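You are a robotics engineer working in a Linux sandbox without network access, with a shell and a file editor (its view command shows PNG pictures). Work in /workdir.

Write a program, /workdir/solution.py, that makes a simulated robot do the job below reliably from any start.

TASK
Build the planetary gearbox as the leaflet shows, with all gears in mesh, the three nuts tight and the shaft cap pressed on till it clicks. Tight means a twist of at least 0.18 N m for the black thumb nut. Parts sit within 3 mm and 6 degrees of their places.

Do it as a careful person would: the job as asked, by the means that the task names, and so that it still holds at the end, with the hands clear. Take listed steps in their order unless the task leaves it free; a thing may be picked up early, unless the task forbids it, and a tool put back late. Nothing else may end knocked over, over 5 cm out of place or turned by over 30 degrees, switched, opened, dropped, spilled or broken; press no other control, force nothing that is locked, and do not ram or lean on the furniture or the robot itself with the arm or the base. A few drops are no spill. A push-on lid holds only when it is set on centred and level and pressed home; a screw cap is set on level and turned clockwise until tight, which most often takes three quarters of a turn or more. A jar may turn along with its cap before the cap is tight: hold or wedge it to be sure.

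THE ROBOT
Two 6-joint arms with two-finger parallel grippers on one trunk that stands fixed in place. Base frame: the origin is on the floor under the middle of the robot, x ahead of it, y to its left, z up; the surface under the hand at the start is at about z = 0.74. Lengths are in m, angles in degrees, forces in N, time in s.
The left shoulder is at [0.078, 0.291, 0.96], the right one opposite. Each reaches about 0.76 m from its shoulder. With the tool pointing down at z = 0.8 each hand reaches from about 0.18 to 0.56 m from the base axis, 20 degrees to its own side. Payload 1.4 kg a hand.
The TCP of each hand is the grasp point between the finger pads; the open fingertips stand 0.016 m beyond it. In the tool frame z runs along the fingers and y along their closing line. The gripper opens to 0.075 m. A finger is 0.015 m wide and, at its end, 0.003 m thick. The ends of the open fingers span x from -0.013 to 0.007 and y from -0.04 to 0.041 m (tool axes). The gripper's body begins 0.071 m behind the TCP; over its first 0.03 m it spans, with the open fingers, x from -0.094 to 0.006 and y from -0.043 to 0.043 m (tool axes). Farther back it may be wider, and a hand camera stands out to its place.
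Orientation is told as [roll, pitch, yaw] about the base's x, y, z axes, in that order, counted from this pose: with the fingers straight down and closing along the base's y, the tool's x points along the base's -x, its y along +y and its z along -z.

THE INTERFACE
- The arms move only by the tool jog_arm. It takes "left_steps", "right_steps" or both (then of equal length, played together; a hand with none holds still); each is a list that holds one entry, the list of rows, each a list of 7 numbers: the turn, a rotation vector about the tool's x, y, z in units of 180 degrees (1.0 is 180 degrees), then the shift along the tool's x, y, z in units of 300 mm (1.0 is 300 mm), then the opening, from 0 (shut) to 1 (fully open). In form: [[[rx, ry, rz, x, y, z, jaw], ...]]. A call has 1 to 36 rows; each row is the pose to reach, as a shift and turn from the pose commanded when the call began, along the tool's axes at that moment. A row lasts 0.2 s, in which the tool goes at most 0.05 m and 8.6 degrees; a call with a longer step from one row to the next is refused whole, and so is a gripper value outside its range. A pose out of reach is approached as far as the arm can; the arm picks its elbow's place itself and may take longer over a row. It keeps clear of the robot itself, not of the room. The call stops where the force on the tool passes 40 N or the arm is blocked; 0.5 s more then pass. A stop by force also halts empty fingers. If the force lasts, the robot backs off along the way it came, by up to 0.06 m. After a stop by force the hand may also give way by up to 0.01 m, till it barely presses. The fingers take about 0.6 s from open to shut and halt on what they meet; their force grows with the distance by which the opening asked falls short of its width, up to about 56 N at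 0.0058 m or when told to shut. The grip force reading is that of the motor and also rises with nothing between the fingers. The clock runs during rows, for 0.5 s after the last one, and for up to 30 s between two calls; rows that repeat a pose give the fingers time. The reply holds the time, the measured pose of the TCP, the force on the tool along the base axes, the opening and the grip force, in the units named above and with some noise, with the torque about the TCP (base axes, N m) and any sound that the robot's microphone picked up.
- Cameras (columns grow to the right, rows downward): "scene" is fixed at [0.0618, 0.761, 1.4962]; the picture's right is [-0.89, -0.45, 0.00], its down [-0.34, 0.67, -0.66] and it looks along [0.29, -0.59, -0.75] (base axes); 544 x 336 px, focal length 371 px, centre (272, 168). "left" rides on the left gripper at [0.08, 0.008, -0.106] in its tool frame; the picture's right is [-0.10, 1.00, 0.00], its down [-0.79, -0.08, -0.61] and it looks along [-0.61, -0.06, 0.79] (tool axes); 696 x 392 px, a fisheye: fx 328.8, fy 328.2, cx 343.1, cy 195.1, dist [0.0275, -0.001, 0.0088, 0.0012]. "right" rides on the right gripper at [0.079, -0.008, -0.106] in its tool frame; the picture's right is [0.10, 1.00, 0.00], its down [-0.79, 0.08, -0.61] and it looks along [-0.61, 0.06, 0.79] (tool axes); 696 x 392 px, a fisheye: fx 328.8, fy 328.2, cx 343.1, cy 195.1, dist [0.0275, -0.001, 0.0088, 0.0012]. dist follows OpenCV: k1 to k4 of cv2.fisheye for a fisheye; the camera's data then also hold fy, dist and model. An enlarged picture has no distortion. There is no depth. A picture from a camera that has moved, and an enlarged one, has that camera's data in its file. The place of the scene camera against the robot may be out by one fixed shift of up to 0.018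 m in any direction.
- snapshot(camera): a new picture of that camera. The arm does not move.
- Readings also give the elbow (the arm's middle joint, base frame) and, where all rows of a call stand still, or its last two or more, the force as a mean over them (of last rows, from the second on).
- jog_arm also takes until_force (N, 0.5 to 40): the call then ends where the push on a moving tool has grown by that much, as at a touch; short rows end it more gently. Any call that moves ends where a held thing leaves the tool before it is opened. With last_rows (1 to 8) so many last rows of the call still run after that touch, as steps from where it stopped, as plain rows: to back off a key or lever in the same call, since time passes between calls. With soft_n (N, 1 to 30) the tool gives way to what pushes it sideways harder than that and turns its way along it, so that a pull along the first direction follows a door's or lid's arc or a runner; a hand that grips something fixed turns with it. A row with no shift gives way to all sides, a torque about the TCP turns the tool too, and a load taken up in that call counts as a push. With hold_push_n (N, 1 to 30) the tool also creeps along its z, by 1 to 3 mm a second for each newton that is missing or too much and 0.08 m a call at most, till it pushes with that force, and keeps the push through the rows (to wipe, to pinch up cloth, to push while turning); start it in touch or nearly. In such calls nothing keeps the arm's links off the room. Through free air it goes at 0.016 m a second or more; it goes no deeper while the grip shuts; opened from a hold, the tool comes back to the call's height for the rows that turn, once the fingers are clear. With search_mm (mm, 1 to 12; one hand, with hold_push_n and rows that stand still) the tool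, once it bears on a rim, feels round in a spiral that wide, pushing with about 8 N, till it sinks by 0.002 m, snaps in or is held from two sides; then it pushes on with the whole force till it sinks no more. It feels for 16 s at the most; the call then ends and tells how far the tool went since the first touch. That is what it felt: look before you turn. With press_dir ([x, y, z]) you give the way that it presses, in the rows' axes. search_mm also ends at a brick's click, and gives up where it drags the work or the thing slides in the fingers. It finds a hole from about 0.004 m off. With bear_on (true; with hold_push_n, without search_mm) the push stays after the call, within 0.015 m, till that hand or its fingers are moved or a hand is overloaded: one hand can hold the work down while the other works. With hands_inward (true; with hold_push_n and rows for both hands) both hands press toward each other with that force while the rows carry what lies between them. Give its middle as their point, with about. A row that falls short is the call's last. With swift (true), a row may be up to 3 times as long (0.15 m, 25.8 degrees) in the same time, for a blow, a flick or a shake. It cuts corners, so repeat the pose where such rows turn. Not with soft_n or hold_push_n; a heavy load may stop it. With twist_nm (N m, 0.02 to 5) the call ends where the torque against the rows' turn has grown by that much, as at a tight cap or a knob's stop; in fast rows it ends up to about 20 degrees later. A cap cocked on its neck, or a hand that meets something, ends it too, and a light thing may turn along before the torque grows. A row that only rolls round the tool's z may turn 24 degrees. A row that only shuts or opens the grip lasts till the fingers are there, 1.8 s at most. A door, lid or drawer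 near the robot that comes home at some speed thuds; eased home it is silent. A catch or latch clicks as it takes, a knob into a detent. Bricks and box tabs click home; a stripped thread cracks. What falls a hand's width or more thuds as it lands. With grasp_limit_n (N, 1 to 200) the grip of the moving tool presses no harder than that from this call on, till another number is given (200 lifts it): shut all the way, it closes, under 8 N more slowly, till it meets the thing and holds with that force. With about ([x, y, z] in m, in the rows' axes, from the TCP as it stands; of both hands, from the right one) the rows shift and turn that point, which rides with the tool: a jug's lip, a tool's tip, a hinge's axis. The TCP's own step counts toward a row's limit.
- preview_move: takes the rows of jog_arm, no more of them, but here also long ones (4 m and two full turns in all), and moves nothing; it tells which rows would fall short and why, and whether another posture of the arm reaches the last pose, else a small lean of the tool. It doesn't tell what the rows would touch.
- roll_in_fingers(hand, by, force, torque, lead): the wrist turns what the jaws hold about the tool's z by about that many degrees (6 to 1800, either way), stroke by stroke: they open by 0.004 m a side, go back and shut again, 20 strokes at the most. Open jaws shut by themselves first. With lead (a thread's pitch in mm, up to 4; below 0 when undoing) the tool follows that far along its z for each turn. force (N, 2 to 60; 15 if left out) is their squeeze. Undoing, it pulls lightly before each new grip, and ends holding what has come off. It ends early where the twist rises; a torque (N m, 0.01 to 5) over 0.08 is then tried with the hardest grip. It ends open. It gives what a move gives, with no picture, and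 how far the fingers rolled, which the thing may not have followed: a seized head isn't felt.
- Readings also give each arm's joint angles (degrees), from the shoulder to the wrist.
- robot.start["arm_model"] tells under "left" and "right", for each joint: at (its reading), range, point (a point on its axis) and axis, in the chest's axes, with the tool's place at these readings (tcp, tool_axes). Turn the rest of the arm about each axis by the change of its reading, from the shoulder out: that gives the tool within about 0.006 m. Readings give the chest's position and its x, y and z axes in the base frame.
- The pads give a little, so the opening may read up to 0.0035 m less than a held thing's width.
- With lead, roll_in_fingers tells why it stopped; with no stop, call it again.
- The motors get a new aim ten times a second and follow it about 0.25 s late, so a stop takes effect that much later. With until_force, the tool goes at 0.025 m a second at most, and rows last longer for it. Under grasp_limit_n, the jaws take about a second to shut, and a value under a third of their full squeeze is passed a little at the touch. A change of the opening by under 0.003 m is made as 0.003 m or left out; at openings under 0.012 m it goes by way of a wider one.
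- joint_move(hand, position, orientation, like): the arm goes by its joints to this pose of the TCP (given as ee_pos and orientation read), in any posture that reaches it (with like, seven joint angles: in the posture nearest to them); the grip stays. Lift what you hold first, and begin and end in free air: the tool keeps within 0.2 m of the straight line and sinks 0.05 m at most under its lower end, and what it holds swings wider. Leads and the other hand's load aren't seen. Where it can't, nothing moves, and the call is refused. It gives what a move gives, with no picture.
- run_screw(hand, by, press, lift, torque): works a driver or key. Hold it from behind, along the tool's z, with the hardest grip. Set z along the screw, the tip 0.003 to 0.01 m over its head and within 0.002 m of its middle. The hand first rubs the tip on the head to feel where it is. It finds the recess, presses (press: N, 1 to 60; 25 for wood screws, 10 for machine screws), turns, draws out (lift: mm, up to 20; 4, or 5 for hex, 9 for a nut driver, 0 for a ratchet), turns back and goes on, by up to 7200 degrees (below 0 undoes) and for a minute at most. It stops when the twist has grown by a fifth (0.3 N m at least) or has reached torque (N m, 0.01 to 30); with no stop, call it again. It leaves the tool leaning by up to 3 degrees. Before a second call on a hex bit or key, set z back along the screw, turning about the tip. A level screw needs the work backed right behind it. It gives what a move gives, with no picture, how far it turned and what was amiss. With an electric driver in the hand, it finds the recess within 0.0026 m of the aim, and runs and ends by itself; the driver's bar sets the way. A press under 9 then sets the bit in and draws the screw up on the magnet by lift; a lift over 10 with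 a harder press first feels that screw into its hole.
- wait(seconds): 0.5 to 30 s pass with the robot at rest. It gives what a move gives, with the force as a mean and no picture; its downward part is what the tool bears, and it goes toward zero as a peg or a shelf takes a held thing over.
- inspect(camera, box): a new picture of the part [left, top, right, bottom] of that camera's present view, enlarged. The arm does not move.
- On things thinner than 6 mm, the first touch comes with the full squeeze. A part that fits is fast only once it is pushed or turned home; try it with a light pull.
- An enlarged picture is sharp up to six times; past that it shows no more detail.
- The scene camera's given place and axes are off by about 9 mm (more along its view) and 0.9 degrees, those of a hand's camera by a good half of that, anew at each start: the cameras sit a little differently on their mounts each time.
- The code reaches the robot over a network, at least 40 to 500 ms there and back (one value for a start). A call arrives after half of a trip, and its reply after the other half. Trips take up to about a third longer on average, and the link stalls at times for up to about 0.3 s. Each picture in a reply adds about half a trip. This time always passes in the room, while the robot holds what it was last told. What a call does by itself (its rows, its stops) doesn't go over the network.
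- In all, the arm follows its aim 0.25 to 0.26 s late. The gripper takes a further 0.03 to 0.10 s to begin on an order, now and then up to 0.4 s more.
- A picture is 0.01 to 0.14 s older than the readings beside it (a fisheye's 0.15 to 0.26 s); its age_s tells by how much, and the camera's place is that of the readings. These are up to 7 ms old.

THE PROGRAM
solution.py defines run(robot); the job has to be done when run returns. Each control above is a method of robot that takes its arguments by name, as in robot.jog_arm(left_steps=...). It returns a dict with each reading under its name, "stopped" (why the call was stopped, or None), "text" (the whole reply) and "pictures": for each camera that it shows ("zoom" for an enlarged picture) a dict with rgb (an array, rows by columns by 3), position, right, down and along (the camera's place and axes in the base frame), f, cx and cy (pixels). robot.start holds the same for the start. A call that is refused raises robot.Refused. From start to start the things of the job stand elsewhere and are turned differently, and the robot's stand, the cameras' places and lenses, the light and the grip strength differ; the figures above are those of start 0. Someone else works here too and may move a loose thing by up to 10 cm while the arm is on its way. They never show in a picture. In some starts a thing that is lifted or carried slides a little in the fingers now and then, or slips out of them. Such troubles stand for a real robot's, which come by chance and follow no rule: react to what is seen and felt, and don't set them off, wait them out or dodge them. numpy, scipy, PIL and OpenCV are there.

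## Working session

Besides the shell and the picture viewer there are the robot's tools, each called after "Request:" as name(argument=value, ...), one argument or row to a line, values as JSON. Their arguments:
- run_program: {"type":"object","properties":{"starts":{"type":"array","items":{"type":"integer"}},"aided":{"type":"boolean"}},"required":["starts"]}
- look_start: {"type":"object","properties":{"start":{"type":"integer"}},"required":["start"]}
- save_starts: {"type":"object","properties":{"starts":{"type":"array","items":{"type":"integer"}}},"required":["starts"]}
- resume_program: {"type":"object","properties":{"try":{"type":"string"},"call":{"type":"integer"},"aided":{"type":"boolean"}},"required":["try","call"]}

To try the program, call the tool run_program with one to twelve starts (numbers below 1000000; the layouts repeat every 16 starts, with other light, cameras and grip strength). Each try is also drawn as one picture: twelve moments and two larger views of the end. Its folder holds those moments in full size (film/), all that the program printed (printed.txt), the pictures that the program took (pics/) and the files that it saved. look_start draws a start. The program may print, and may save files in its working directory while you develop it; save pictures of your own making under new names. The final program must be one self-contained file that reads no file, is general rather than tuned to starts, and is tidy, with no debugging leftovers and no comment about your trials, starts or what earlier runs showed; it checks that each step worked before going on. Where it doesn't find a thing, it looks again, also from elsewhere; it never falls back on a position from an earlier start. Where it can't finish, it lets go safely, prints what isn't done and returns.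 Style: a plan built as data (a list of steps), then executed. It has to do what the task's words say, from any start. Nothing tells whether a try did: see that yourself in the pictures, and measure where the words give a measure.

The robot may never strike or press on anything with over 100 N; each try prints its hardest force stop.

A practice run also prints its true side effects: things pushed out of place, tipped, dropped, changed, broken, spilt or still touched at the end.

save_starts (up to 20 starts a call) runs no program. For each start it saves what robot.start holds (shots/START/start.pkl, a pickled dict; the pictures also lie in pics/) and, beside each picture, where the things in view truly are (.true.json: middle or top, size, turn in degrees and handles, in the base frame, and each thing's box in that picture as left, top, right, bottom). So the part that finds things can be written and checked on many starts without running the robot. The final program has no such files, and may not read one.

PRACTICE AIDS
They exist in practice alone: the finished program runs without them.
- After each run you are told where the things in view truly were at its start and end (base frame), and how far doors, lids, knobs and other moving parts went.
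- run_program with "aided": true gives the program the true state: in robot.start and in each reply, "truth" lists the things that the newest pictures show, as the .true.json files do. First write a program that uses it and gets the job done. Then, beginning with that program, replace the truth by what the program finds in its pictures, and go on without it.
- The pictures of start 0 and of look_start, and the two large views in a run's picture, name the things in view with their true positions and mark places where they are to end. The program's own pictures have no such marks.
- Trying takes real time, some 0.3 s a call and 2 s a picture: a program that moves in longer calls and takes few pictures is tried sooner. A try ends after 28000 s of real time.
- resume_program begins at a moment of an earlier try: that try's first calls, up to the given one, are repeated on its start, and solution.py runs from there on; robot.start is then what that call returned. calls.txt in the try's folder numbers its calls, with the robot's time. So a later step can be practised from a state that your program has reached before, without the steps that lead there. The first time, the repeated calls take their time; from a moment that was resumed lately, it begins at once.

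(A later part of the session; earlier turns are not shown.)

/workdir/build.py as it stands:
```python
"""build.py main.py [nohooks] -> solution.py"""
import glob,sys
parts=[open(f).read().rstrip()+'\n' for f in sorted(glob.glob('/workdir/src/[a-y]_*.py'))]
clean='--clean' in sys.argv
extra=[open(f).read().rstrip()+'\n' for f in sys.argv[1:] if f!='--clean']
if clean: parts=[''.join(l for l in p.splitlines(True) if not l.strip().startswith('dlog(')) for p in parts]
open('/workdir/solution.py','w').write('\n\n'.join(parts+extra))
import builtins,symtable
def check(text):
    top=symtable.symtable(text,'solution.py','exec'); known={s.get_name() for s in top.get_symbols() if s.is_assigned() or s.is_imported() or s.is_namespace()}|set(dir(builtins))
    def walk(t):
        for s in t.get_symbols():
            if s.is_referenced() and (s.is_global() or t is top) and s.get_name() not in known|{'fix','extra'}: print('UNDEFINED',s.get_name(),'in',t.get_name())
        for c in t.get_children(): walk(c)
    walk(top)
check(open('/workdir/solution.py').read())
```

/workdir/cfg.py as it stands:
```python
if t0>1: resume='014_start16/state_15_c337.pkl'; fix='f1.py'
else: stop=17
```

```bash
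cd /workdir && cat src/a_geom.py src/d_fit.py src/e_hand.py hooks.py lg.py
```

```text
import itertools

import cv2
import numpy as np
from scipy.linalg import block_diag
from scipy.spatial import ConvexHull
from scipy.spatial.transform import Rotation

# ------------------------------------------------------------------ poses (4 x 4, mm, degrees)

UP = np.array([0.0, 0.0, 1.0])


def pose(xyz=(0, 0, 0), turn=None):
    m = np.eye(4)
    m[:3, 3] = xyz
    if turn is not None:
        m[:3, :3] = turn
    return m


def spin(degrees):
    """Rotation matrix of a rotation vector given in degrees."""
    return Rotation.from_rotvec(np.asarray(degrees, float), degrees=True).as_matrix()


def rotvec(turn):
    return Rotation.from_matrix(turn[:3, :3]).as_rotvec(degrees=True)


def upright(xyz, yaw=0.0):
    return pose(xyz, spin(UP * yaw))


def inverse(m):
    return pose(-m[:3, :3].T @ m[:3, 3], m[:3, :3].T)


def apply(m, points):
    return np.asarray(points, float) @ m[:3, :3].T + m[:3, 3]


def shifted(m, xyz):
    return pose(m[:3, 3] + xyz, m[:3, :3])


def turned(m, degrees, about):
    """The pose m turned by a rotation vector about a point."""
    r = spin(degrees)
    return pose(about + r @ (m[:3, 3] - about), r @ m[:3, :3])


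def difference(m, reference):
    """Shift and turn that take the reference to m, along the reference's axes."""
    d = inverse(reference) @ m
    return np.r_[d[:3, 3], rotvec(d)]


def nudged(m, step):
    return m @ pose(step[:3], spin(step[3:]))


def yaw_of(m):
    return np.degrees(np.arctan2(m[1, 0] - m[0, 1], m[0, 0] + m[1, 1]))


def lean_of(m):
    return np.degrees(np.arccos(np.clip(m[2, 2], -1, 1)))


def wrap(angle, period=360.0):
    return (angle + period / 2) % period - period / 2


def polar(radius, degrees):
    a = np.radians(degrees)
    return np.stack([radius * np.cos(a), radius * np.sin(a)], -1)


def norm(v):
    return np.linalg.norm(v, axis=-1)
# ------------------------------------------------------------------ fitting shapes to pictures


class View:
    """A picture without distortion, and the camera's pose when it was taken."""

    def __init__(self, rgb, f, cx, cy, camera):
        self.rgb = np.asarray(rgb, np.float32)
        self.f, self.centre, self.camera = f, np.array([cx, cy]), camera
        grey = self.rgb.mean(2, keepdims=True)
        scale = 1 / max(np.percentile(grey, 85), 40)
        self.signal = cv2.GaussianBlur(np.dstack([grey, self.rgb - grey]) * scale, (0, 0), 1.0)
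        self.fields = {}

    def project(self, points):
        p = apply(inverse(self.camera), points)
        return self.f * p[..., :2] / np.maximum(p[..., 2:], 1) + self.centre

    def ray(self, pixel):
        return self.camera[:3, :3] @ np.r_[(np.asarray(pixel) - self.centre) / self.f, 1]

    def on_level(self, pixel, z):
        ray, eye = self.ray(pixel), self.camera[:3, 3]
        return eye + ray * (z - eye[2]) / ray[2]

    def inside(self, pixels, margin=4):
        return ((pixels > margin) & (pixels < np.array(self.rgb.shape[1::-1]) - 1 - margin)).all(-1)

    def scale_at(self, point):
        """Pixels to the millimetre."""
        return self.f / apply(inverse(self.camera), point)[2]

    def directions(self, shrink):
        """Edge directions (as doubled angles) of the picture made smaller, fading with weak contrast."""
        if shrink not in self.fields:
            small = cv2.GaussianBlur(self.signal, (0, 0), 0.5 * shrink)[::shrink, ::shrink]
            gx, gy = (cv2.Sobel(small, cv2.CV_32F, *d, scale=1 / 8) for d in ((1, 0), (0, 1)))
            c, s = (gx * gx - gy * gy).sum(2), 2 * (gx * gy).sum(2)
            strength = np.hypot(c, s)
            fade = 1 / (np.sqrt(strength + 1e-9) * (np.sqrt(strength) + 0.03))
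            self.fields[shrink] = [cv2.GaussianBlur(a * fade, (0, 0), 0.7) for a in (c, s)]
        return self.fields[shrink]


class Outline:
    """The edges of a posed shape that a view should show, less those that other bodies hide."""

    def __init__(self, view, shape, at, others=()):
        eye = view.camera[:3, 3]
        rows = shape.edges(apply(inverse(at), eye))
        world = apply(at, rows[:, :3])
        keep = view.inside(view.project(world))
        for other, other_at in others:
            k = np.flatnonzero(keep)
            keep[k] = ~other.hides(apply(inverse(other_at), world[k]), apply(inverse(other_at), eye))
        self.view, rows = view, rows[keep]
        self.points, self.along, self.away, self.tone = rows[:, :3], rows[:, 3:6], rows[:, 6:9], rows[:, 10]
        self.weight = np.where(rows[:, 9] > 0, 1.0, 0.35)
        self.place(at)

    def place(self, at):
        self.pixels = self.view.project(apply(at, self.points))
        along, away = (self.view.project(apply(at, self.points + 0.05 * d)) - self.pixels for d in (self.along, self.away))
        self.normals = np.c_[along[:, 1], -along[:, 0]] / (norm(along)[:, None] + 1e-9)
        self.normals *= np.where((away * self.normals).sum(1) < 0, -1, 1)[:, None]

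    def slopes(self, at):
        """How far each edge moves across itself, in pixels, for each unit of a nudge of the pose."""
        columns = [self.view.project(apply(nudged(at, 0.01 * e), self.points)) - self.pixels for e in np.eye(6)]
        return np.stack([(c * self.normals).sum(1) for c in columns], 1) / 0.01

    def agreement(self, padded, shrink, span):
        """How well the edges' directions agree with the picture's for every shift of up to span cells."""
        cells = np.round(np.clip(self.pixels, 0, np.array(self.view.rgb.shape[1::-1]) - 1 - shrink) / shrink).astype(int)
        low, size = cells.min(0), np.ptp(cells, axis=0) + 1
        nx, ny = self.normals.T
        total = 0
        for field, value in zip(padded, (nx * nx - ny * ny, 2 * nx * ny)):
            stencil = np.zeros(size[::-1], np.float32)
            np.add.at(stencil, tuple((cells - low).T[::-1]), value * self.weight / self.weight.sum())
            window = field[low[1] + 1:low[1] + size[1] + 2 * span + 1, low[0] + 1:low[0] + size[0] + 2 * span + 1]
            total = total + cv2.matchTemplate(window, stencil, cv2.TM_CCORR)
        return total

    def peaks(self, reach):
        """Edges of the picture within reach across each edge of the shape: their offsets and strengths."""
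        s = np.arange(-reach - 2, reach + 3, dtype=np.float32)
        at = self.pixels[:, None] + s[None, :, None] * self.normals[:, None]
        side = self.normals[:, None, ::-1] * [1.5, -1.5]
        strip = sum(cv2.remap(self.view.signal, (at + k * side).astype(np.float32), None, cv2.INTER_LINEAR,
                              borderMode=cv2.BORDER_REPLICATE) for k in (-1, 0, 1)) / 3
        change = (strip[:, 2:] - strip[:, :-2]) / 2
        g = norm(change)
        a, b, c = g[:, :-2], g[:, 1:-1], g[:, 2:]
        offset = s[2:-2] + 0.5 * (a - c) / np.minimum(a - 2 * b + c, -1e-9)
        peak = (b >= a) & (b > c)
        strength = np.where(peak, b * b / (b * b + 0.015 ** 2) * (b / b.max(1, keepdims=True).clip(1e-6)) ** 0.5, 0)
        wrong_way = change[:, 1:-1, 0] * self.tone[:, None] > 0
        return np.where(peak, offset, 0), np.where(wrong_way, 0.15 * strength, strength)


class Fit:
    """A pose found in a view, its spread (covariance of a nudge), and the share of edges that agree."""

    def __init__(self, at, spread, score, count):
        self.at, self.spread, self.score, self.count = at, spread, score, count


def spread_of(shift, turn):
    return np.diag(np.r_[np.broadcast_to(shift, 3), np.broadcast_to(turn, 3)].astype(float) ** 2)


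def match(offsets, strengths, width):
    """For each edge the offset that it is drawn to, and how sure that is."""
    likely = strengths * np.exp(-0.5 * (offsets / width) ** 2)
    best = likely.argmax(1)[:, None]
    top = np.take_along_axis(likely, best, 1)[:, 0]
    return np.take_along_axis(offsets, best, 1)[:, 0], top * top / (likely.sum(1) + 0.1)


def refine(view, shape, at, prior, spread, others=(), reach=1.5):
    """Pulls a shape's edges onto the picture's from within reach (mm), weighed against a prior pose."""
    firm = np.linalg.inv(spread)
    scale = view.scale_at(at[:3, 3])
    for width in np.geomspace(max(reach * scale, 2.0), max(0.12 * scale, 0.9), 5):
        outline = Outline(view, shape, at, others)
        count = len(outline.points)
        if count < 20:
            return Fit(prior, spread, 0.0, count)
        for _ in range(3):
            offsets, strengths = outline.peaks(int(2.5 * width + 2))
            offset, sure = match(offsets, strengths, width)
            own_axes = np.kron(np.eye(2), at[:3, :3].T @ prior[:3, :3])
            slopes = outline.slopes(at) @ own_axes
            weight = sure * outline.weight / (0.1 * scale + 0.3) ** 2 * min(0.25, 60 / count)
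            information = slopes.T @ (slopes * weight[:, None]) + firm
            step = np.linalg.solve(information, slopes.T @ (weight * offset) - firm @ difference(at, prior))
            at = nudged(at, own_axes @ step)
            outline.place(at)
    near = (strengths * (np.abs(offsets) < max(1.5, 0.25 * scale))).max(1)
    return Fit(at, np.linalg.inv(information), (near * outline.weight).sum() / outline.weight.sum(), count)


def search(view, shape, at, reach, yaws=(0,), others=(), keep=3, depth=0.0):
    """The likeliest poses among shifts across (reach) and along (depth) the line of sight and turns about the axis."""
    scale = view.scale_at(at[:3, 3])
    shrink = max(1, int(round(scale * np.clip(shape.radius / 30, 0.45, 1.3))))
    span = int(np.ceil(reach * scale / shrink))
    padded = [np.pad(a, span + 1) for a in view.directions(shrink)]
    ray = at[:3, 3] - view.camera[:3, 3]
    step = 1.5 * shrink / scale / shape.radius
    count = int(depth / norm(ray) / step + 0.5)
    found = []
    for yaw in yaws:
        outline = Outline(view, shape, at @ upright((0, 0, 0), yaw), others)
        for farther in step * np.arange(-count, count + 1) if len(outline.points) >= 20 else ():
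            trial = shifted(at @ upright((0, 0, 0), yaw), farther * ray)
            outline.place(trial)
            total = outline.agreement(padded, shrink, span)
            tops = np.argwhere(total == cv2.dilate(total, np.ones((7, 7))))
            for y, x in sorted(tops, key=lambda t: -total[tuple(t)])[:keep]:
                across = np.array([x - span, y - span]) * shrink / scale
                found.append((total[y, x], yaw, across, shifted(trial, view.camera[:3, :2] @ across * (1 + farther))))
    chosen = []
    for _, yaw, across, trial in sorted(found, key=lambda f: -f[0]):
        if len(chosen) < keep and not any(norm(across - a) < 3 and abs(wrap(yaw - y, shape.period or 360)) < 9
                                          for y, a, _ in chosen):
            chosen.append((yaw, across, trial))
    return [trial for _, _, trial in chosen]


def best_fit(view, shape, expected, spread, others=(), most=30.0):
    """The best fit within the spread of an expected pose, searching where that is wide."""
    across, ray = expected[:3, :3].T @ view.camera[:3, :2], apply(inverse(expected), view.camera[:3, 3])
    depth = 2 * np.sqrt(ray @ spread[:3, :3] @ ray) / norm(ray)
    reach = min(3 * np.sqrt(np.linalg.eigvalsh(across.T @ spread[:3, :3] @ across).max()), most)
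    turn, step = min(3 * np.sqrt(spread[5, 5]), shape.period / 2), min(7.5, 150 / shape.radius)
    yaws = step * np.arange(-int(turn / step), int(turn / step) + 1)
    starts = [expected] if reach < 10 and turn < 20 else []
    if reach > 2.5 or len(yaws) > 1:
        starts += search(view, shape, expected, reach, yaws, others, 2, depth)
    firm = np.linalg.inv(spread)

    def merit(fit):
        step = difference(fit.at, expected)
        return fit.score - 0.006 * step @ firm @ step

    fits = [refine(view, shape, at, expected, spread, others, 1.2 + shape.radius * reach / 1200) for at in starts]
    return max(fits, key=merit, default=Fit(expected, spread, 0.0, 0))
# ------------------------------------------------------------------ the hand (tool frame, mm)

JAW = 75.0


class Block:
    """A convex solid."""

    def __init__(self, corners):
        self.corners = np.array(list(corners), float)
        self.planes = np.unique(ConvexHull(self.corners).equations.round(4), axis=0)

    def crossing(self, p, direction, margin):
        """The t at which the lines p + t * direction enter and leave this solid, grown by a margin."""
        rate = direction @ self.planes[:, :3].T
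        rate = np.where(np.abs(rate) < 1e-9, 1e-9, rate)
        t = (margin - self.planes[:, 3] - p @ self.planes[:, :3].T) / rate
        return np.where(rate < 0, t, -np.inf).max(1), np.where(rate > 0, t, np.inf).min(1)

    def hides(self, p, eye):
        enter, leave = self.crossing(p, eye - p, 0.8)
        return (leave > np.maximum(enter, 0)) & (enter < 1)


def box(xs, ys, zs):
    return Block(itertools.product(xs, ys, zs))


FINGER_LEVELS = [(16, 5, -5, 2.2), (0, 7, -21, 4.7), (-30, 8, -53, 15.5), (-47, 8, -90, 23), (-56, 8, -94, 27)]
FINGER = [Block((x, y, z) for z, front, back, thickness in pair for x in (front, back) for y in (0, thickness))
          for pair in zip(FINGER_LEVELS, FINGER_LEVELS[1:])]
PALM = box((-96, 8), (-64, 64), (-105, -55))
CAMERA_AND_WRIST = [box((66, 106), (-26, 26), (-140, -95)), box((-80, 66), (-34, 34), (-200, -105))]


def hand_blocks(tool, gap):
    """The blocks of the fingers and the palm, each with its pose."""
    sides = [tool @ pose((0, sign * gap / 2, 0), np.diag([1, sign, 1])) for sign in (1, -1)]
    return [(block, side) for side in sides for block in FINGER] + [(PALM, tool)]


def headroom(tool, gap, points, margin):
    """By how much the hand has to stay above a pose if it is to come straight down clear of the points."""
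    points = points[norm(points[:, :2] - tool[:2, 3]) < 190]
    need = 0.0
    for block, at in hand_blocks(tool, gap) + [(block, tool) for block in CAMERA_AND_WRIST]:
        corners = apply(at, block.corners)
        near = ((points > corners.min(0) - 2 * margin).all(1) & (points[:, :2] < corners.max(0)[:2] + 2 * margin).all(1))
        if near.any():
            enter, leave = block.crossing(apply(inverse(at), points[near]), -at[2, :3], margin)
            need = max(need, leave[leave > enter].max(initial=0))
    return need


def lowest_point(tool, gap):
    blocks = hand_blocks(tool, gap) + [(block, shifted(tool, -15 * UP)) for block in CAMERA_AND_WRIST]
    return min(apply(at, block.corners)[:, 2].min() for block, at in blocks)


class Fingertips:
    """The outline of the open fingers' ends as the hand's own camera sees it; it is fitted like a shape."""
    radius = 40.0
    LINES = [((7, 6.7, -10), (7, 4.5, 0), (0, 1, 0)), ((7, 4.5, 0), (7, 1.9, 13), (0, 1, 0)),  # from, to, direction away
             ((4.5, 2.0, 16), (4.5, 0, 15.7), (-1, 0, 1)), ((3.5, 0, 15.7), (-5, 0, 15.7), (0, -1, 0)),
             ((-5.5, 0, 15.4), (-19.5, 0, 0.5), (0, -1, 0))]

    def __init__(self, gap):
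        rows = []
        for sign, (a, b, away) in itertools.product((1, -1), np.array(self.LINES)):
            a, b, away = np.array([a + (0, gap / 2, 0), b + (0, gap / 2, 0), away]) * (1, sign, 1)
            rows += [[*(a + t * (b - a)), *((b - a) / norm(b - a)), *away, 1, -1] for t in np.linspace(0.1, 0.9, 16)]
        self.rows = np.array(rows)
        self.period = 360

    def edges(self, eye):
        return self.rows


def attitude(yaw, tilt, bank=0.0):
    """The tool's axes with the fingers down, turned by yaw, their tips swung ahead by tilt and aside by bank."""
    return Rotation.from_euler("xyz", [bank, -tilt, yaw], degrees=True).as_matrix() @ np.diag([-1.0, 1.0, -1.0])


def angles_of(tool):
    bank, pitch, yaw = Rotation.from_matrix(tool[:3, :3] @ np.diag([-1.0, 1.0, -1.0])).as_euler("xyz", degrees=True)
    return np.array([yaw, -pitch, bank])
# ---- dev hooks (not part of the final program)
import os, pickle, sys, time, types, io
np.set_printoptions(precision=2, suppress=True, linewidth=170)
class DEV: calls=0; n=0; views=[]; log=None; t=0.0; keep=False
def dlog(*a):
    if DEV.log is None: DEV.log=open('dev.txt','w',buffering=1)
    print(f'[{DEV.calls} {DEV.t:.0f}s]',*a,file=DEV.log)
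class Counting:
    def __init__(s,robot): s.r=robot; s.start=robot.start; s.Refused=robot.Refused
    def __getattr__(s,name):
        def call(**kw):
            DEV.calls+=1
            r=getattr(s.r,name)(**kw); DEV.t=r.get('time',DEV.t); DEV.last=r
            if name not in ('inspect','snapshot'):
                side=kw.get('hand') or ('left' if 'left_steps' in kw else 'right')
                opts={k:v for k,v in kw.items() if not k.endswith('_steps')}; rows=kw.get(side+'_steps',[[]])[0]
                extra=[l for l in r['text'].split('\n') if not l.startswith(('left_','right_','time','chest','left joints allow','right joints allow'))]
                dlog('  ',name,side,len(rows),opts or '',np.array(r[side+'_ee_pos'])*1000,r[side+'_orientation'],'F',r[side+'_contact_force'],'T',r[side+'_wrist_torque'],'gap %.1f'%(1000*r[side+'_finger_gap']),r[side+'_finger_force'],' | '.join(extra)[:300])
            if 'truth' in r: DEV.truth=r['truth']
            return r
        return call
def overlay(view,shape,at,others,name):
    im=np.ascontiguousarray((255*(view.rgb[...,::-1]/255)**0.7).astype(np.uint8)); o=Outline(view,shape,at,others)
    for p,w in zip(o.pixels,o.weight): cv2.circle(im,tuple(int(v) for v in p*16),16,(0,255,0) if w>0.5 else (255,0,255),-1,cv2.LINE_AA,4)
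    cv2.putText(im,name,(5,24),0,0.8,(255,255,255),2); os.makedirs('fits',exist_ok=True); cv2.imwrite('fits/'+name.replace(' ','_')+'.jpg',im,[1,80])
_sight=Scene.sight
def sight(self,arm,view,body):
    t=time.time(); exp=body.at(); fit,take=_sight(self,arm,view,body); DEV.n+=1
    name=f'{DEV.n:04d} c{DEV.calls} {body.kind} {fit.score:.2f}'
    dlog(f'fit {DEV.n}',arm.side[0],body.kind,f'score {fit.score:.2f} n {fit.count} d',difference(fit.at,exp),'at',fit.at[:3,3],f'yaw {yaw_of(fit.at):.1f} ({time.time()-t:.1f}s)')
    oth=self.in_the_way(arm,body); overlay(view,body.shape,fit.at,oth,name)
    if DEV.keep and body.kind in DEV.keep: DEV.views.append(dict(n=DEV.n,kind=body.kind,rgb=view.rgb.astype(np.uint8),f=view.f,c=view.centre,cam=view.camera,at=fit.at,exp=exp,tool=arm.at(),gap=arm.gap,score=fit.score))
    return fit,take
Scene.sight=sight
_ff=Scene.find_fingers
def ff(self,arm):
    lk=arm.look; got=[]
    arm.look=lambda *a:(got.append(lk(*a)),got[-1])[1]
    _ff(self,arm); del arm.look; v=got[0]; v.camera=arm.camera(); overlay(v,Fingertips(arm.gap),arm.at(),(),f'0000 tips {arm.side}')
    dlog('mount',arm.side,self.belief.mean[arm.mount_error])
Scene.find_fingers=ff
def dump(scene):
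    sd=np.sqrt(np.diag(scene.belief.spread))
    for a in scene.arms: dlog(a.side,'errors',scene.belief.mean[a.errors],'sd',sd[a.errors],'mount',scene.belief.mean[a.mount_error],sd[a.mount_error])
    for b in scene.bodies: dlog(' ',b.kind,b.at()[:3,3],'yaw %.1f'%yaw_of(b.at()),sd[b.slot])
    dlog('sizes',{k:round(float(scene.belief.mean[i]),2) for k,i in scene.sizes.items()})
    dlog('missing',[b.kind for b in scene.missing])
class Saver(pickle.Pickler):
    def persistent_id(s,o):
        if isinstance(o,Counting): return ('robot',)
        if isinstance(o,Shape) and any(v is o for v in SHAPES.values()): return ('shape',next(k for k,v in SHAPES.items() if v is o))
        if isinstance(o,type) and globals().get(o.__name__) is o and o.__module__==Scene.__module__: return ('class',o.__name__)
def save(obj,name):
    with open(name,'wb') as f: Saver(f).dump((obj,DEV.calls,DEV.n))
def restore(name,robot):
    class U(pickle.Unpickler):
        def persistent_load(s,p): return robot if p[0]=='robot' else SHAPES[p[1]] if p[0]=='shape' else globals()[p[1]]
    obj,DEV.calls,DEV.n=U(open(name,'rb')).load(); return obj
_follow=Arm.follow
def follow(self,path,rest=1,**o):
    r=_follow(self,path,rest,**o); want=self.command
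    if len(path)>1: dlog('     lag',self.reading[:3,3]-want[:3,3],rotvec(self.reading[:3,:3]@want[:3,:3].T),'trim',self.trim[:2])
    return r
Arm.follow=follow
"""lg.py RUN [-s] [from to]  compact log; -s = summary lines only"""
import sys,re,glob
a=sys.argv[1:]; short='-s' in a; a=[x for x in a if x!='-s']
run=sorted(glob.glob(f'/workdir/runs/{a[0]}*'))[-1]; lo=int(a[1]) if len(a)>1 else 0; hi=int(a[2]) if len(a)>2 else 1e9
for l in open(run+'/dev.txt'):
    m=re.match(r'\[(\d+) ',l)
    if not m or not lo<=int(m[1])<=hi: continue
    if short and ('jog_arm' in l and 'stop' not in l.lower() and 'sound' not in l.lower() or re.search(r'\] +(fit \d+ .* score (0\.[6-9]|1\.)|(left|right) errors|[a-z ]+ \[.*yaw)',l)): continue
    l=re.sub(r' +',' ',l.replace('jog_arm ','').replace(', ',' ').replace('[ ','[').replace("'",'')); l=re.sub(r' \(\d+\.\ds\)','',l); l=re.sub(r'(\.\d)\d(?=[ \]])',r'\1',l) if ' fit ' not in l and ' T [' not in l else l
    print(l.rstrip()[:260])
```

```bash
cd /workdir && python build.py hooks.py m_dev.py && python lg.py 027_start19 -s 240 300 | cut -c1-220 | head -60; ls runs/027_start19/fits | sed -n '1,400p' | grep -E 'c2(4|5|6)' 
```

```text
[240 451s] lag [-0.6 -0.8 -0.3] [-0.0 -0.0 0.1] trim [0. 0.]
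[241 451s] miss [-0.2 -0.6 45.1 -0.3 -0.4 0.2 ]
[242 454s] lag [0.6 -0.5 0.2] [-0.1 -0.1 0.3 ] trim [0. 0.]
[243 454s] miss [1. -0.9 0.5 -0.1 -0.3 0. ]
[244 458s] lag [0.5 -1.0 0.7 ] [-0.0 -0.2 0.0] trim [-0.4 0.3]
[245 458s] miss [0.4 -0.1 0.6 -0.0 -0.2 0.0]
[246 462s] lag [0.1 0.4 1.0] [-0.1 -0.1 0.1] trim [-0.4 0.3]
[246 462s] lower 10.0 [-0.5 0.6 -0.0 -0.0 -0.1 0.1]
[247 462s] entered [-0.2 -0.1 0.0 -0.1 -0.3 -0.4]
[248 464s] lag [0.3 -0.7 0.1] [-0.1 -0.2 0.0] trim [-0.4 0.3]
[248 464s] lower 0.0 [0.1 -0.2 0.1 0.0 -0.2 0.0]
[250 467s] lag [-0.0 0.1 -1.7] [0.0 -0.0 -0. ] trim [-0.4 0.3]
[251 467s] sits planet [0.0 0.1 -0.0 -0.1 -0.0 0. ]
[251 467s] STEP 13 an upper planet
[251 467s] WAY (planet right 20) cost 0.7
[252 474s] lag [1.1 -0.6 -0.4] [0.1 -0.1 -0.2] trim [0. 0.]
[253 480s] lag [-1.7 -0.6 -0.1] [0.0 -0.2 -0.1] trim [0. 0.]
[255 483s] lag [-0.3 -0.0 -0.2 ] [-0.0 -0.1 0.0] trim [0. 0.]
[257 487s] lag [1. -0.7 -1.4] [0.0 0.0 -0.0] trim [0. 0.]
[258 492s] lag [-2.1 -0.4 0.7] [0.4 -0.1 0.2] trim [0. 0.]
[259 492s] TROUBLE Trouble("the gearbox isnt seen where it was")
[259 492s] STEP 13 an upper planet 1
[260 499s] lag [-1.7 -0.3 0.4] [-0.0 0.0 0.0] trim [0. 0.]
[261 501s] lag [0.9 0.1 -0.3] [-0.0 -0.0 0.0] trim [0. 0.]
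[262 503s] lag [0.2 -0.3 1.0] [-0.1 0.0 0.0] trim [0. 0.]
[264 508s] lag [-0.2 -0.9 -0.7 ] [0.0 0.0 -0.0] trim [0. 0.]
[266 514s] lag [0.4 -1.2 0.3] [-0.1 -0.3 0.1 ] trim [0. 0.]
[267 517s] lag [-0.8 0.7 0.4] [-0.2 -0.3 0.2] trim [0. 0.]
[268 517s] WAY (planet left 20) cost 0.7
[269 522s] lag [0.2 -1.3 0.5] [0.0 -0.2 0.2] trim [0. 0.]
[271 525s] lag [0.7 -0.4 0.3] [0.2 -0.1 0.0] trim [0. 0.]
[273 529s] lag [0.8 -0.0 -1.0] [0.2 0.1 -0. ] trim [0. 0.]
[274 532s] lag [1.3 0.7 -0.5 ] [0.4 0.0 0.2 ] trim [0. 0.]
[275 532s] miss [2.0 1.6 45.2 -0.0 -0.3 -2.5]
[276 536s] lag [0.4 -0.6 0.7] [-0.0 -0.0 -0.1] trim [0. 0.]
[277 536s] miss [-0.0 -0.3 1.3 -0.2 0.0 -0.1]
[278 540s] lag [0.7 -0.7 -0.1] [-0.1 -0.0 -0.0] trim [0. 0.]
[278 540s] lower 10.0 [0.1 -1.1 -1.1 -0.1 0.0 -0.0]
[279 540s] entered [-0.1 -0.5 -0.6 -0.1 0.0 -0.2]
[280 542s] lag [0.1 -0.7 0.3] [-0.0 0.0 -0.0] trim [0. 0.]
[280 542s] lower 1.9986200064581823 [-0.3 -0.7 0.2 -0.0 0.0 -0.0]
[282 545s] lag [0.8 -0.5 -0.8] [-0.0 0.0 -0. ] trim [0. 0.]
[283 545s] sits planet [-0.1 -0.1 0.0 -0.0 -0.0 -0. ]
[283 545s] STEP 14 an upper planet
[283 545s] WAY (planet right 20) cost 0.7
[284 552s] lag [1.1 -1.3 0.6] [-0.0 -0.1 -0.0] trim [0. 0.]
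[285 559s] lag [1.0 -1.0 0.4] [-0.0 -0.2 -0.1] trim [0. 0.]
[287 562s] lag [0.1 -1.1 0.7] [-0.2 0.0 -0.0] trim [0. 0.]
[289 566s] lag [-0.7 -0.5 -0.4] [0.0 0.0 0.0] trim [0. 0.]
[290 570s] lag [0.1 0.3 -1.0] [0.3 0.0 0.2] trim [0. 0.]
[291 570s] TROUBLE Trouble("the gearbox isnt seen where it was")
[291 570s] STEP 14 an upper planet 1
[292 578s] lag [-0.4 0.9 0.0] [-0.0 0.0 -0.0] trim [0. 0.]
[293 580s] lag [0.4 -0.3 1.1] [-0.0 -0.0 0.0] trim [0. 0.]
[294 582s] lag [0.4 -0.1 -0.5] [-0.1 0.0 0.0] trim [0. 0.]
[296 586s] lag [-2.3 -1.1 -1.8] [0.0 0.0 -0.0] trim [0. 0.]
[298 593s] lag [0.6 -1.4 -0.5] [-0. -0.1 0.3] trim [0. 0.]
[299 596s] lag [1.9 -1.1 0.0] [-0.1 -0.0 0.1] trim [0. 0.]
[300 596s] WAY (planet right 20) cost 0.7
0033_c24_bridge_0.95.jpg
0034_c24_cap_0.42.jpg
0035_c26_bridge_0.89.jpg
0036_c26_planet_0.40.jpg
0037_c26_nut_0.00.jpg
0038_c26_cap_0.51.jpg
0186_c241_base_0.79.jpg
0187_c241_yellow_carrier_0.72.jpg
0188_c241_planet_0.75.jpg
0189_c243_base_0.79.jpg
0190_c243_yellow_carrier_0.61.jpg
0191_c243_yellow_carrier_0.44.jpg
0192_c243_planet_0.78.jpg
0193_c245_base_0.80.jpg
0194_c245_yellow_carrier_0.66.jpg
0195_c245_yellow_carrier_0.65.jpg
0196_c245_planet_0.76.jpg
0197_c247_base_0.76.jpg
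0198_c247_yellow_carrier_0.78.jpg
0199_c247_planet_0.71.jpg
0200_c251_base_0.75.jpg
0201_c251_yellow_carrier_0.76.jpg
0202_c251_planet_0.75.jpg
0203_c254_planet_0.24.jpg
0204_c254_planet_0.64.jpg
0205_c259_base_0.18.jpg
0206_c259_base_0.28.jpg
0207_c268_base_0.70.jpg
```

Request:
resume_program(
  try="014_start16",
  call=337,
  aided=true,
)

```text
start 16: the program ran to its end; ended at 1348 s after 331 calls; force stops 0; side effects: none; picture: runs/028_start16/film.png
truly, at the start (base frame, m): gearbox base middle [0.459, 0.153, 0.795], turned -80.0 degrees; red planet carrier middle [0.341, 0.321, 0.758], turned -81.0 degrees; yellow planet carrier middle [0.511, 0.327, 0.767], turned -106.0 degrees; ring gear middle [0.36, 0.48, 0.758], turned -119.0 degrees; planet gear middle [0.337, -0.01, 0.753], turned -90.0 degrees; planet gear middle [0.337, -0.078, 0.753], turned -73.0 degrees; planet gear middle [0.337, -0.146, 0.753], turned -56.0 degrees; ring gear middle [0.509, 0.492, 0.758], turned -91.0 degrees; planet gear middle [0.405, -0.014, 0.753], turned -81.0 degrees; planet gear middle [0.405, -0.082, 0.753], turned -64.0 degrees; planet gear middle [0.405, -0.15, 0.753], turned -47.0 degrees; sun gear middle [0.34, -0.22, 0.767], turned -90.0 degrees; gearbox bridge middle [0.512, -0.185, 0.748], turned -82.0 degrees; crank handle middle [0.551, -0.074, 0.76], turned -148.0 degrees; white spacer middle [0.404, 0.389, 0.749], turned -91.0 degrees; white spacer middle [0.425, 0.341, 0.749], turned -91.0 degrees
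truly, at the end (base frame, m): gearbox base middle [0.385, 0.156, 0.795], turned -84.0 degrees; yellow planet carrier middle [0.38, 0.162, 0.787], turned -139.0 degrees; ring gear middle [0.381, 0.163, 0.778], turned 36.0 degrees; planet gear middle [0.414, 0.162, 0.801], turned 27.0 degrees; ring gear middle [0.383, 0.149, 0.806], turned 156.0 degrees; planet gear middle [0.374, 0.129, 0.773], turned 65.0 degrees; planet gear middle [0.365, 0.179, 0.801], turned -35.0 degrees; planet gear middle [0.376, 0.128, 0.801], turned 87.0 degrees; sun gear middle [0.385, 0.156, 0.815], turned -123.0 degrees; gearbox bridge middle [0.401, 0.158, 0.824], turned -84.0 degrees; crank handle middle [0.376, 0.142, 0.844], turned -123.0 degrees; white spacer middle [0.349, 0.206, 0.759], turned -68.0 degrees; white spacer middle [0.447, 0.163, 0.759], turned -32.0 degrees; black thumb nut middle [0.447, 0.163, 0.835], turned -111.0 degrees; black thumb nut middle [0.36, 0.099, 0.835], turned -101.0 degrees; black thumb nut middle [0.348, 0.206, 0.835], turned -15.0 degrees
635 the cap on the shaft : the grip on the cap missed
645 the cap on the shaft : the grip on the cap missed
655 the cap on the shaft : the grip on the cap missed
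665 the cap on the shaft : the grip on the cap missed
steps done 24 of 26 cpu 81
```

```bash
cd /workdir && python lg.py 028_start16 -s | grep -v ' lag ' | cut -c1-200 | head -130
```

```text
[337 0s] STEP 17 a nut on a post
[337 0s] WAY (nut left 20) cost 0.7
[345 604s] miss [0.1 0.1 18.5 0.1 0.0 0.0]
[347 607s] miss [1.6 -2.4 2.8 -0.0 -0.1 0.2]
[349 610s] miss [0.7 -1.5 2.9 -0.0 -0.1 -0.0]
[351 612s] miss [0.4 -0.2 2.7 -0.0 -0.2 -0.0]
[352 615s] lower 0.0 [0.4 0.3 3.8 -0.0 -0.1 -0.0]
[354 616s] miss [1. 0.1 2.0 -0.0 -0.0 0. ]
[356 619s] miss [1.5 -0.0 2.8 -0.1 -0.1 0.0]
[358 621s] miss [0.2 0.5 3.3 -0.1 -0.2 0.0]
[359 624s] lower 0.0 [0.5 -0.0 3.7 -0.1 -0.2 -0.0]
[361 626s] miss [-0.2 0.8 2.3 -0.0 -0.0 0.0]
[362 629s] lower 0.0 [-0.6 0.8 2.2 -0.1 -0.3 0.0]
[365 631s] sits nut [-0.1 0.1 -0.1 -0.0 -0.0 -0. ]
[365 631s] STEP 18 tightening a nut
[365 631s] STROKE left 10 53.013794270223194 -111.9862057297768
[370 645s] stroke 0 to go 2160 by 164.6 0 None 93.79892683030342
[373 654s] stroke 1 to go 1995 by 164.8 0 None 93.34177859232413
[376 664s] stroke 2 to go 1831 by 164.6 0 None 92.884015991767
[379 673s] stroke 3 to go 1666 by 164.8 0 None 92.42667440373441
[383 683s] stroke 4 to go 1501 by 165.0 0 None 91.85366421627859
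[386 693s] stroke 5 to go 1336 by 164.4 0 None 91.39534804390287
[389 702s] stroke 6 to go 1172 by 164.8 0 None 90.93862453555332
[392 711s] stroke 7 to go 1007 by 164.8 0 None 90.48081135727983
[396 722s] stroke 8 to go 842 by 164.5 0 None 89.90975194458328
[399 732s] stroke 9 to go 678 by 164.8 0 None 89.45287223658669
[402 742s] stroke 10 to go 513 by 164.5 0 None 88.99519358025142
[405 752s] stroke 11 to go 348 by 164.4 0 None 88.53828732611913
[410 766s] stroke 12 to go 184 by 164.8 0 None 88.02023896723624
[413 770s] stroke 13 to go 19 by 14.7 0 None 87.5624698780232
[417 779s] stroke 14 to go 5 by 29.0 0 None 87.52155250691116
[422 789s] left 9 {twist_nm: 0.3} [447. 151.7 853.2] [-2.2 -11.9 36.0] F [3.2 -0.5 2.9] T [-0.07 -0.01 -0.03] gap 24.5 55.8 stopped in row 7 (left hand): the torque grew by the amount asked; the comma
[422 789s] stroke 15 to go -24 by 20.5 1 stopped in row 7 (left hand): the torque grew by the amount asked; the commanded pose is now the measured one 87.3563594600657
[427 796s] left 9 {twist_nm: 0.3} [450.5 155.6 845.8] [-2.6 -12.9 50.6] F [-3.5 1.9 1.5] T [0.14 0.34 -0.09] gap 24.2 55.7 stopped in row 3 (left hand): the torque grew by the amount asked; the comman
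[427 796s] stroke 16 to go -45 by 5.6 2 stopped in row 3 (left hand): the torque grew by the amount asked; the commanded pose is now the measured one 87.37184696287581
[430 800s] tight at [62. 0.0 87.4]
[430 800s] STEP 19 a nut on a post
[430 800s] WAY (nut right 20) cost 0.7
[438 819s] miss [-0.6 -2.3 17.6 -0.6 0.9 -1.5]
[440 822s] miss [-1.0 -3.9 -0.7 0.1 0.2 -0.2]
[442 824s] miss [0.6 -2.0 -0.5 0.0 0. -0.2]
[444 827s] miss [0.0 -0.8 -0.0 0.2 0.2 -0.1]
[445 830s] lower 0.0 [0.4 -1.3 -0.1 -0.0 0.2 0.4 ]
[448 833s] sits nut [-0.1 -0.0 0. -0.1 -0.0 0. ]
[448 833s] STEP 20 tightening a nut
[448 833s] STROKE left 10 45.933662654244735 -119.06633734575527
[454 853s] stroke 0 to go 2160 by 164.4 0 None 93.96329054266558
[457 863s] stroke 1 to go 1996 by 164.4 0 None 93.50675355604945
[460 872s] stroke 2 to go 1831 by 164.6 0 None 93.0501115641865
[463 881s] stroke 3 to go 1667 by 164.5 0 None 92.59298911660818
[467 892s] stroke 4 to go 1502 by 164.6 0 None 91.98271496588687
[470 902s] stroke 5 to go 1338 by 164.4 0 None 91.52546088981711
[473 911s] stroke 6 to go 1173 by 164.6 0 None 91.06869726375699
[476 921s] stroke 7 to go 1008 by 164.6 0 None 90.61137883066398
[480 931s] stroke 8 to go 844 by 164.3 0 None 90.05692756529086
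[483 941s] stroke 9 to go 680 by 164.5 0 None 89.60064707845311
[486 950s] stroke 10 to go 515 by 164.4 0 None 89.14369064075228
[489 960s] stroke 11 to go 351 by 164.3 0 None 88.68696649964821
[493 970s] stroke 12 to go 186 by 164.5 0 None 88.12862122329976
[496 976s] stroke 13 to go 22 by 14.1 0 None 87.67154712736786
[500 985s] stroke 14 to go 8 by 28.8 0 None 87.6322728393711
[505 994s] left 9 {twist_nm: 0.3} [354.8 88.1 848.4] [-2.6 -10.6 34.1] F [0.2 0.9 4.7] T [0.11 0.12 -0.07] gap 24.7 55.4 stopped in row 5 (left hand): the torque grew by the amount asked; the commande
[505 994s] stroke 15 to go -21 by 15.2 1 stopped in row 5 (left hand): the torque grew by the amount asked; the commanded pose is now the measured one 87.56225249052311
[510 1001s] left 9 {twist_nm: 0.3} [355.8 88.2 847.4] [-2.8 -10.9 45.8] F [-3.0 3.0 2.1] T [-0.1 -0.13 -0.17] gap 24.5 56.1 stopped in row 3 (left hand): the torque grew by the amount asked; the comma
[510 1001s] stroke 16 to go -36 by 3.5 2 stopped in row 3 (left hand): the torque grew by the amount asked; the commanded pose is now the measured one 87.4721419261263
[513 1006s] tight at [-31.0 -53.7 87.5]
[513 1006s] STEP 21 a nut on a post
[513 1006s] WAY (nut right 36) cost 4.7
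[521 1025s] miss [-3.5 2.5 19.8 0.1 -0.7 -0.9 ]
[523 1029s] miss [-3.1 0.9 2.3 -0.0 -0.4 -0.3]
[525 1031s] miss [-1.4 -1.8 2.1 0.1 -0.3 -0.0]
[527 1034s] miss [-1.5 0.9 -0.9 0.5 -0.1 0.0]
[529 1038s] lower 0.0 [1.9 1.1 3.6 -0.1 0.1 0.1]
[531 1040s] miss [1.5 1.0 0.8 0.1 0.1 0.0]
[533 1042s] miss [1.7 0.8 1.5 0.1 0.0 0.0]
[535 1045s] miss [1.6 2.0 0.3 0.3 0.0 0.1]
[537 1047s] miss [2.3 0.6 2.4 0.1 -0.2 0.2]
[539 1052s] lower 0.0 [0.6 0.0 0.8 0.3 -0.1 0.2]
[542 1055s] sits nut [0.1 0.2 -0.1 -0.0 0.1 -0. ]
[542 1055s] STEP 22 tightening a nut
[542 1055s] STROKE left 10 60.39782289643605 -104.60217710356395
[548 1075s] stroke 0 to go 2160 by 163.8 0 None 93.78188329141707
[551 1084s] stroke 1 to go 1996 by 163.8 0 None 93.32695014737129
[554 1094s] stroke 2 to go 1832 by 163.7 0 None 92.87201493208471
[557 1103s] stroke 3 to go 1669 by 163.9 0 None 92.41731206390064
[561 1114s] stroke 4 to go 1505 by 163.4 0 None 91.60690137237042
[564 1123s] stroke 5 to go 1341 by 163.8 0 None 91.15299211879328
[567 1132s] stroke 6 to go 1178 by 163.9 0 None 90.6980656151221
[570 1142s] stroke 7 to go 1014 by 163.5 0 None 90.24277238249559
[574 1153s] stroke 8 to go 850 by 163.7 0 None 89.694400656781
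[577 1162s] stroke 9 to go 686 by 163.8 0 None 89.2396936304498
[580 1171s] stroke 10 to go 523 by 163.5 0 None 88.78481390348608
[583 1181s] stroke 11 to go 359 by 163.9 0 None 88.33068648978337
[587 1191s] stroke 12 to go 195 by 163.7 0 None 87.78959261621719
[590 1197s] stroke 13 to go 32 by 28.3 0 None 87.33491916637887
[594 1206s] stroke 14 to go 3 by 27.6 0 None 87.2562803963634
[599 1214s] left 9 {twist_nm: 0.3} [346. 198.2 847. ] [-2.6 -10.5 63.3] F [0.2 0.7 7.5] T [0.07 0.19 -0.13] gap 24.5 55.9 stopped in row 3 (left hand): the torque grew by the amount asked; the command
[599 1214s] stroke 15 to go -24 by 2.8 1 stopped in row 3 (left hand): the torque grew by the amount asked; the commanded pose is now the measured one 87.3061389253599
[604 1221s] left 9 {twist_nm: 0.3} [346.7 199.9 846.4] [-2.5 -10.9 62.7] F [-0.2 1.7 5.8] T [-0.15 -0.15 -0.18] gap 24.5 56.0 stopped in row 3 (left hand): the torque grew by the amount asked; the com
[604 1221s] stroke 16 to go -27 by 3.2 2 stopped in row 3 (left hand): the torque grew by the amount asked; the commanded pose is now the measured one 87.32014419522268
[607 1225s] tight at [-31.0 53.7 87.2]
[607 1225s] STEP 23 the crank
[607 1225s] WAY (crank right 20) cost 1.1
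[615 1243s] miss [1.9 -1.4 16.7 0.5 -0.6 3.5 ]
[617 1247s] miss [2.7 -0.2 -4.1 0.2 -0.3 1.2]
[619 1250s] miss [-0.1 -0.0 -3.5 -0.0 -0.4 0.5]
[621 1252s] miss [-0.7 -0.1 -3.3 -0.0 -0.3 0.7]
[623 1257s] lower 3.0 [0.3 0.3 -3.7 -0.1 -0.4 0.3]
[624 1257s] entered [-0.3 -0.0 -3.2 -0.2 0.0 -0.0]
[625 1259s] lower 0.0 [-0.2 0.0 -0.5 -0.1 0.0 0.1]
[628 1261s] sits crank [0.0 -0.1 -0.0 -0.0 0.0 0. ]
[628 1261s] STEP 24 the cap on the shaft
[628 1261s] WAY (cap left 28) cost 2.6
[635 1280s] TROUBLE Trouble(the grip on the cap missed)
[635 1280s] STEP 24 the cap on the shaft 1
[639 1285s] WAY (cap left 28) cost 2.9
[645 1301s] TROUBLE Trouble(the grip on the cap missed)
[645 1301s] STEP 24 the cap on the shaft 2
[649 1306s] WAY (cap left 28) cost 3.0
[655 1322s] TROUBLE Trouble(the grip on the cap missed)
[655 1322s] STEP 24 the cap on the shaft 3
[659 1326s] WAY (cap left 28) cost 2.4
[665 1342s] TROUBLE Trouble(the grip on the cap missed)
[665 1342s] sizes {base: 0.0 spacer: 0.0 red carrier: 0.0 yellow carrier: 0.0 ring: 0.0 planet: 0.0 sun: -0.0 bridge: 0.0 nut: -0.1 crank: -0.1 cap: 0.07}
[665 1342s] missing []
```

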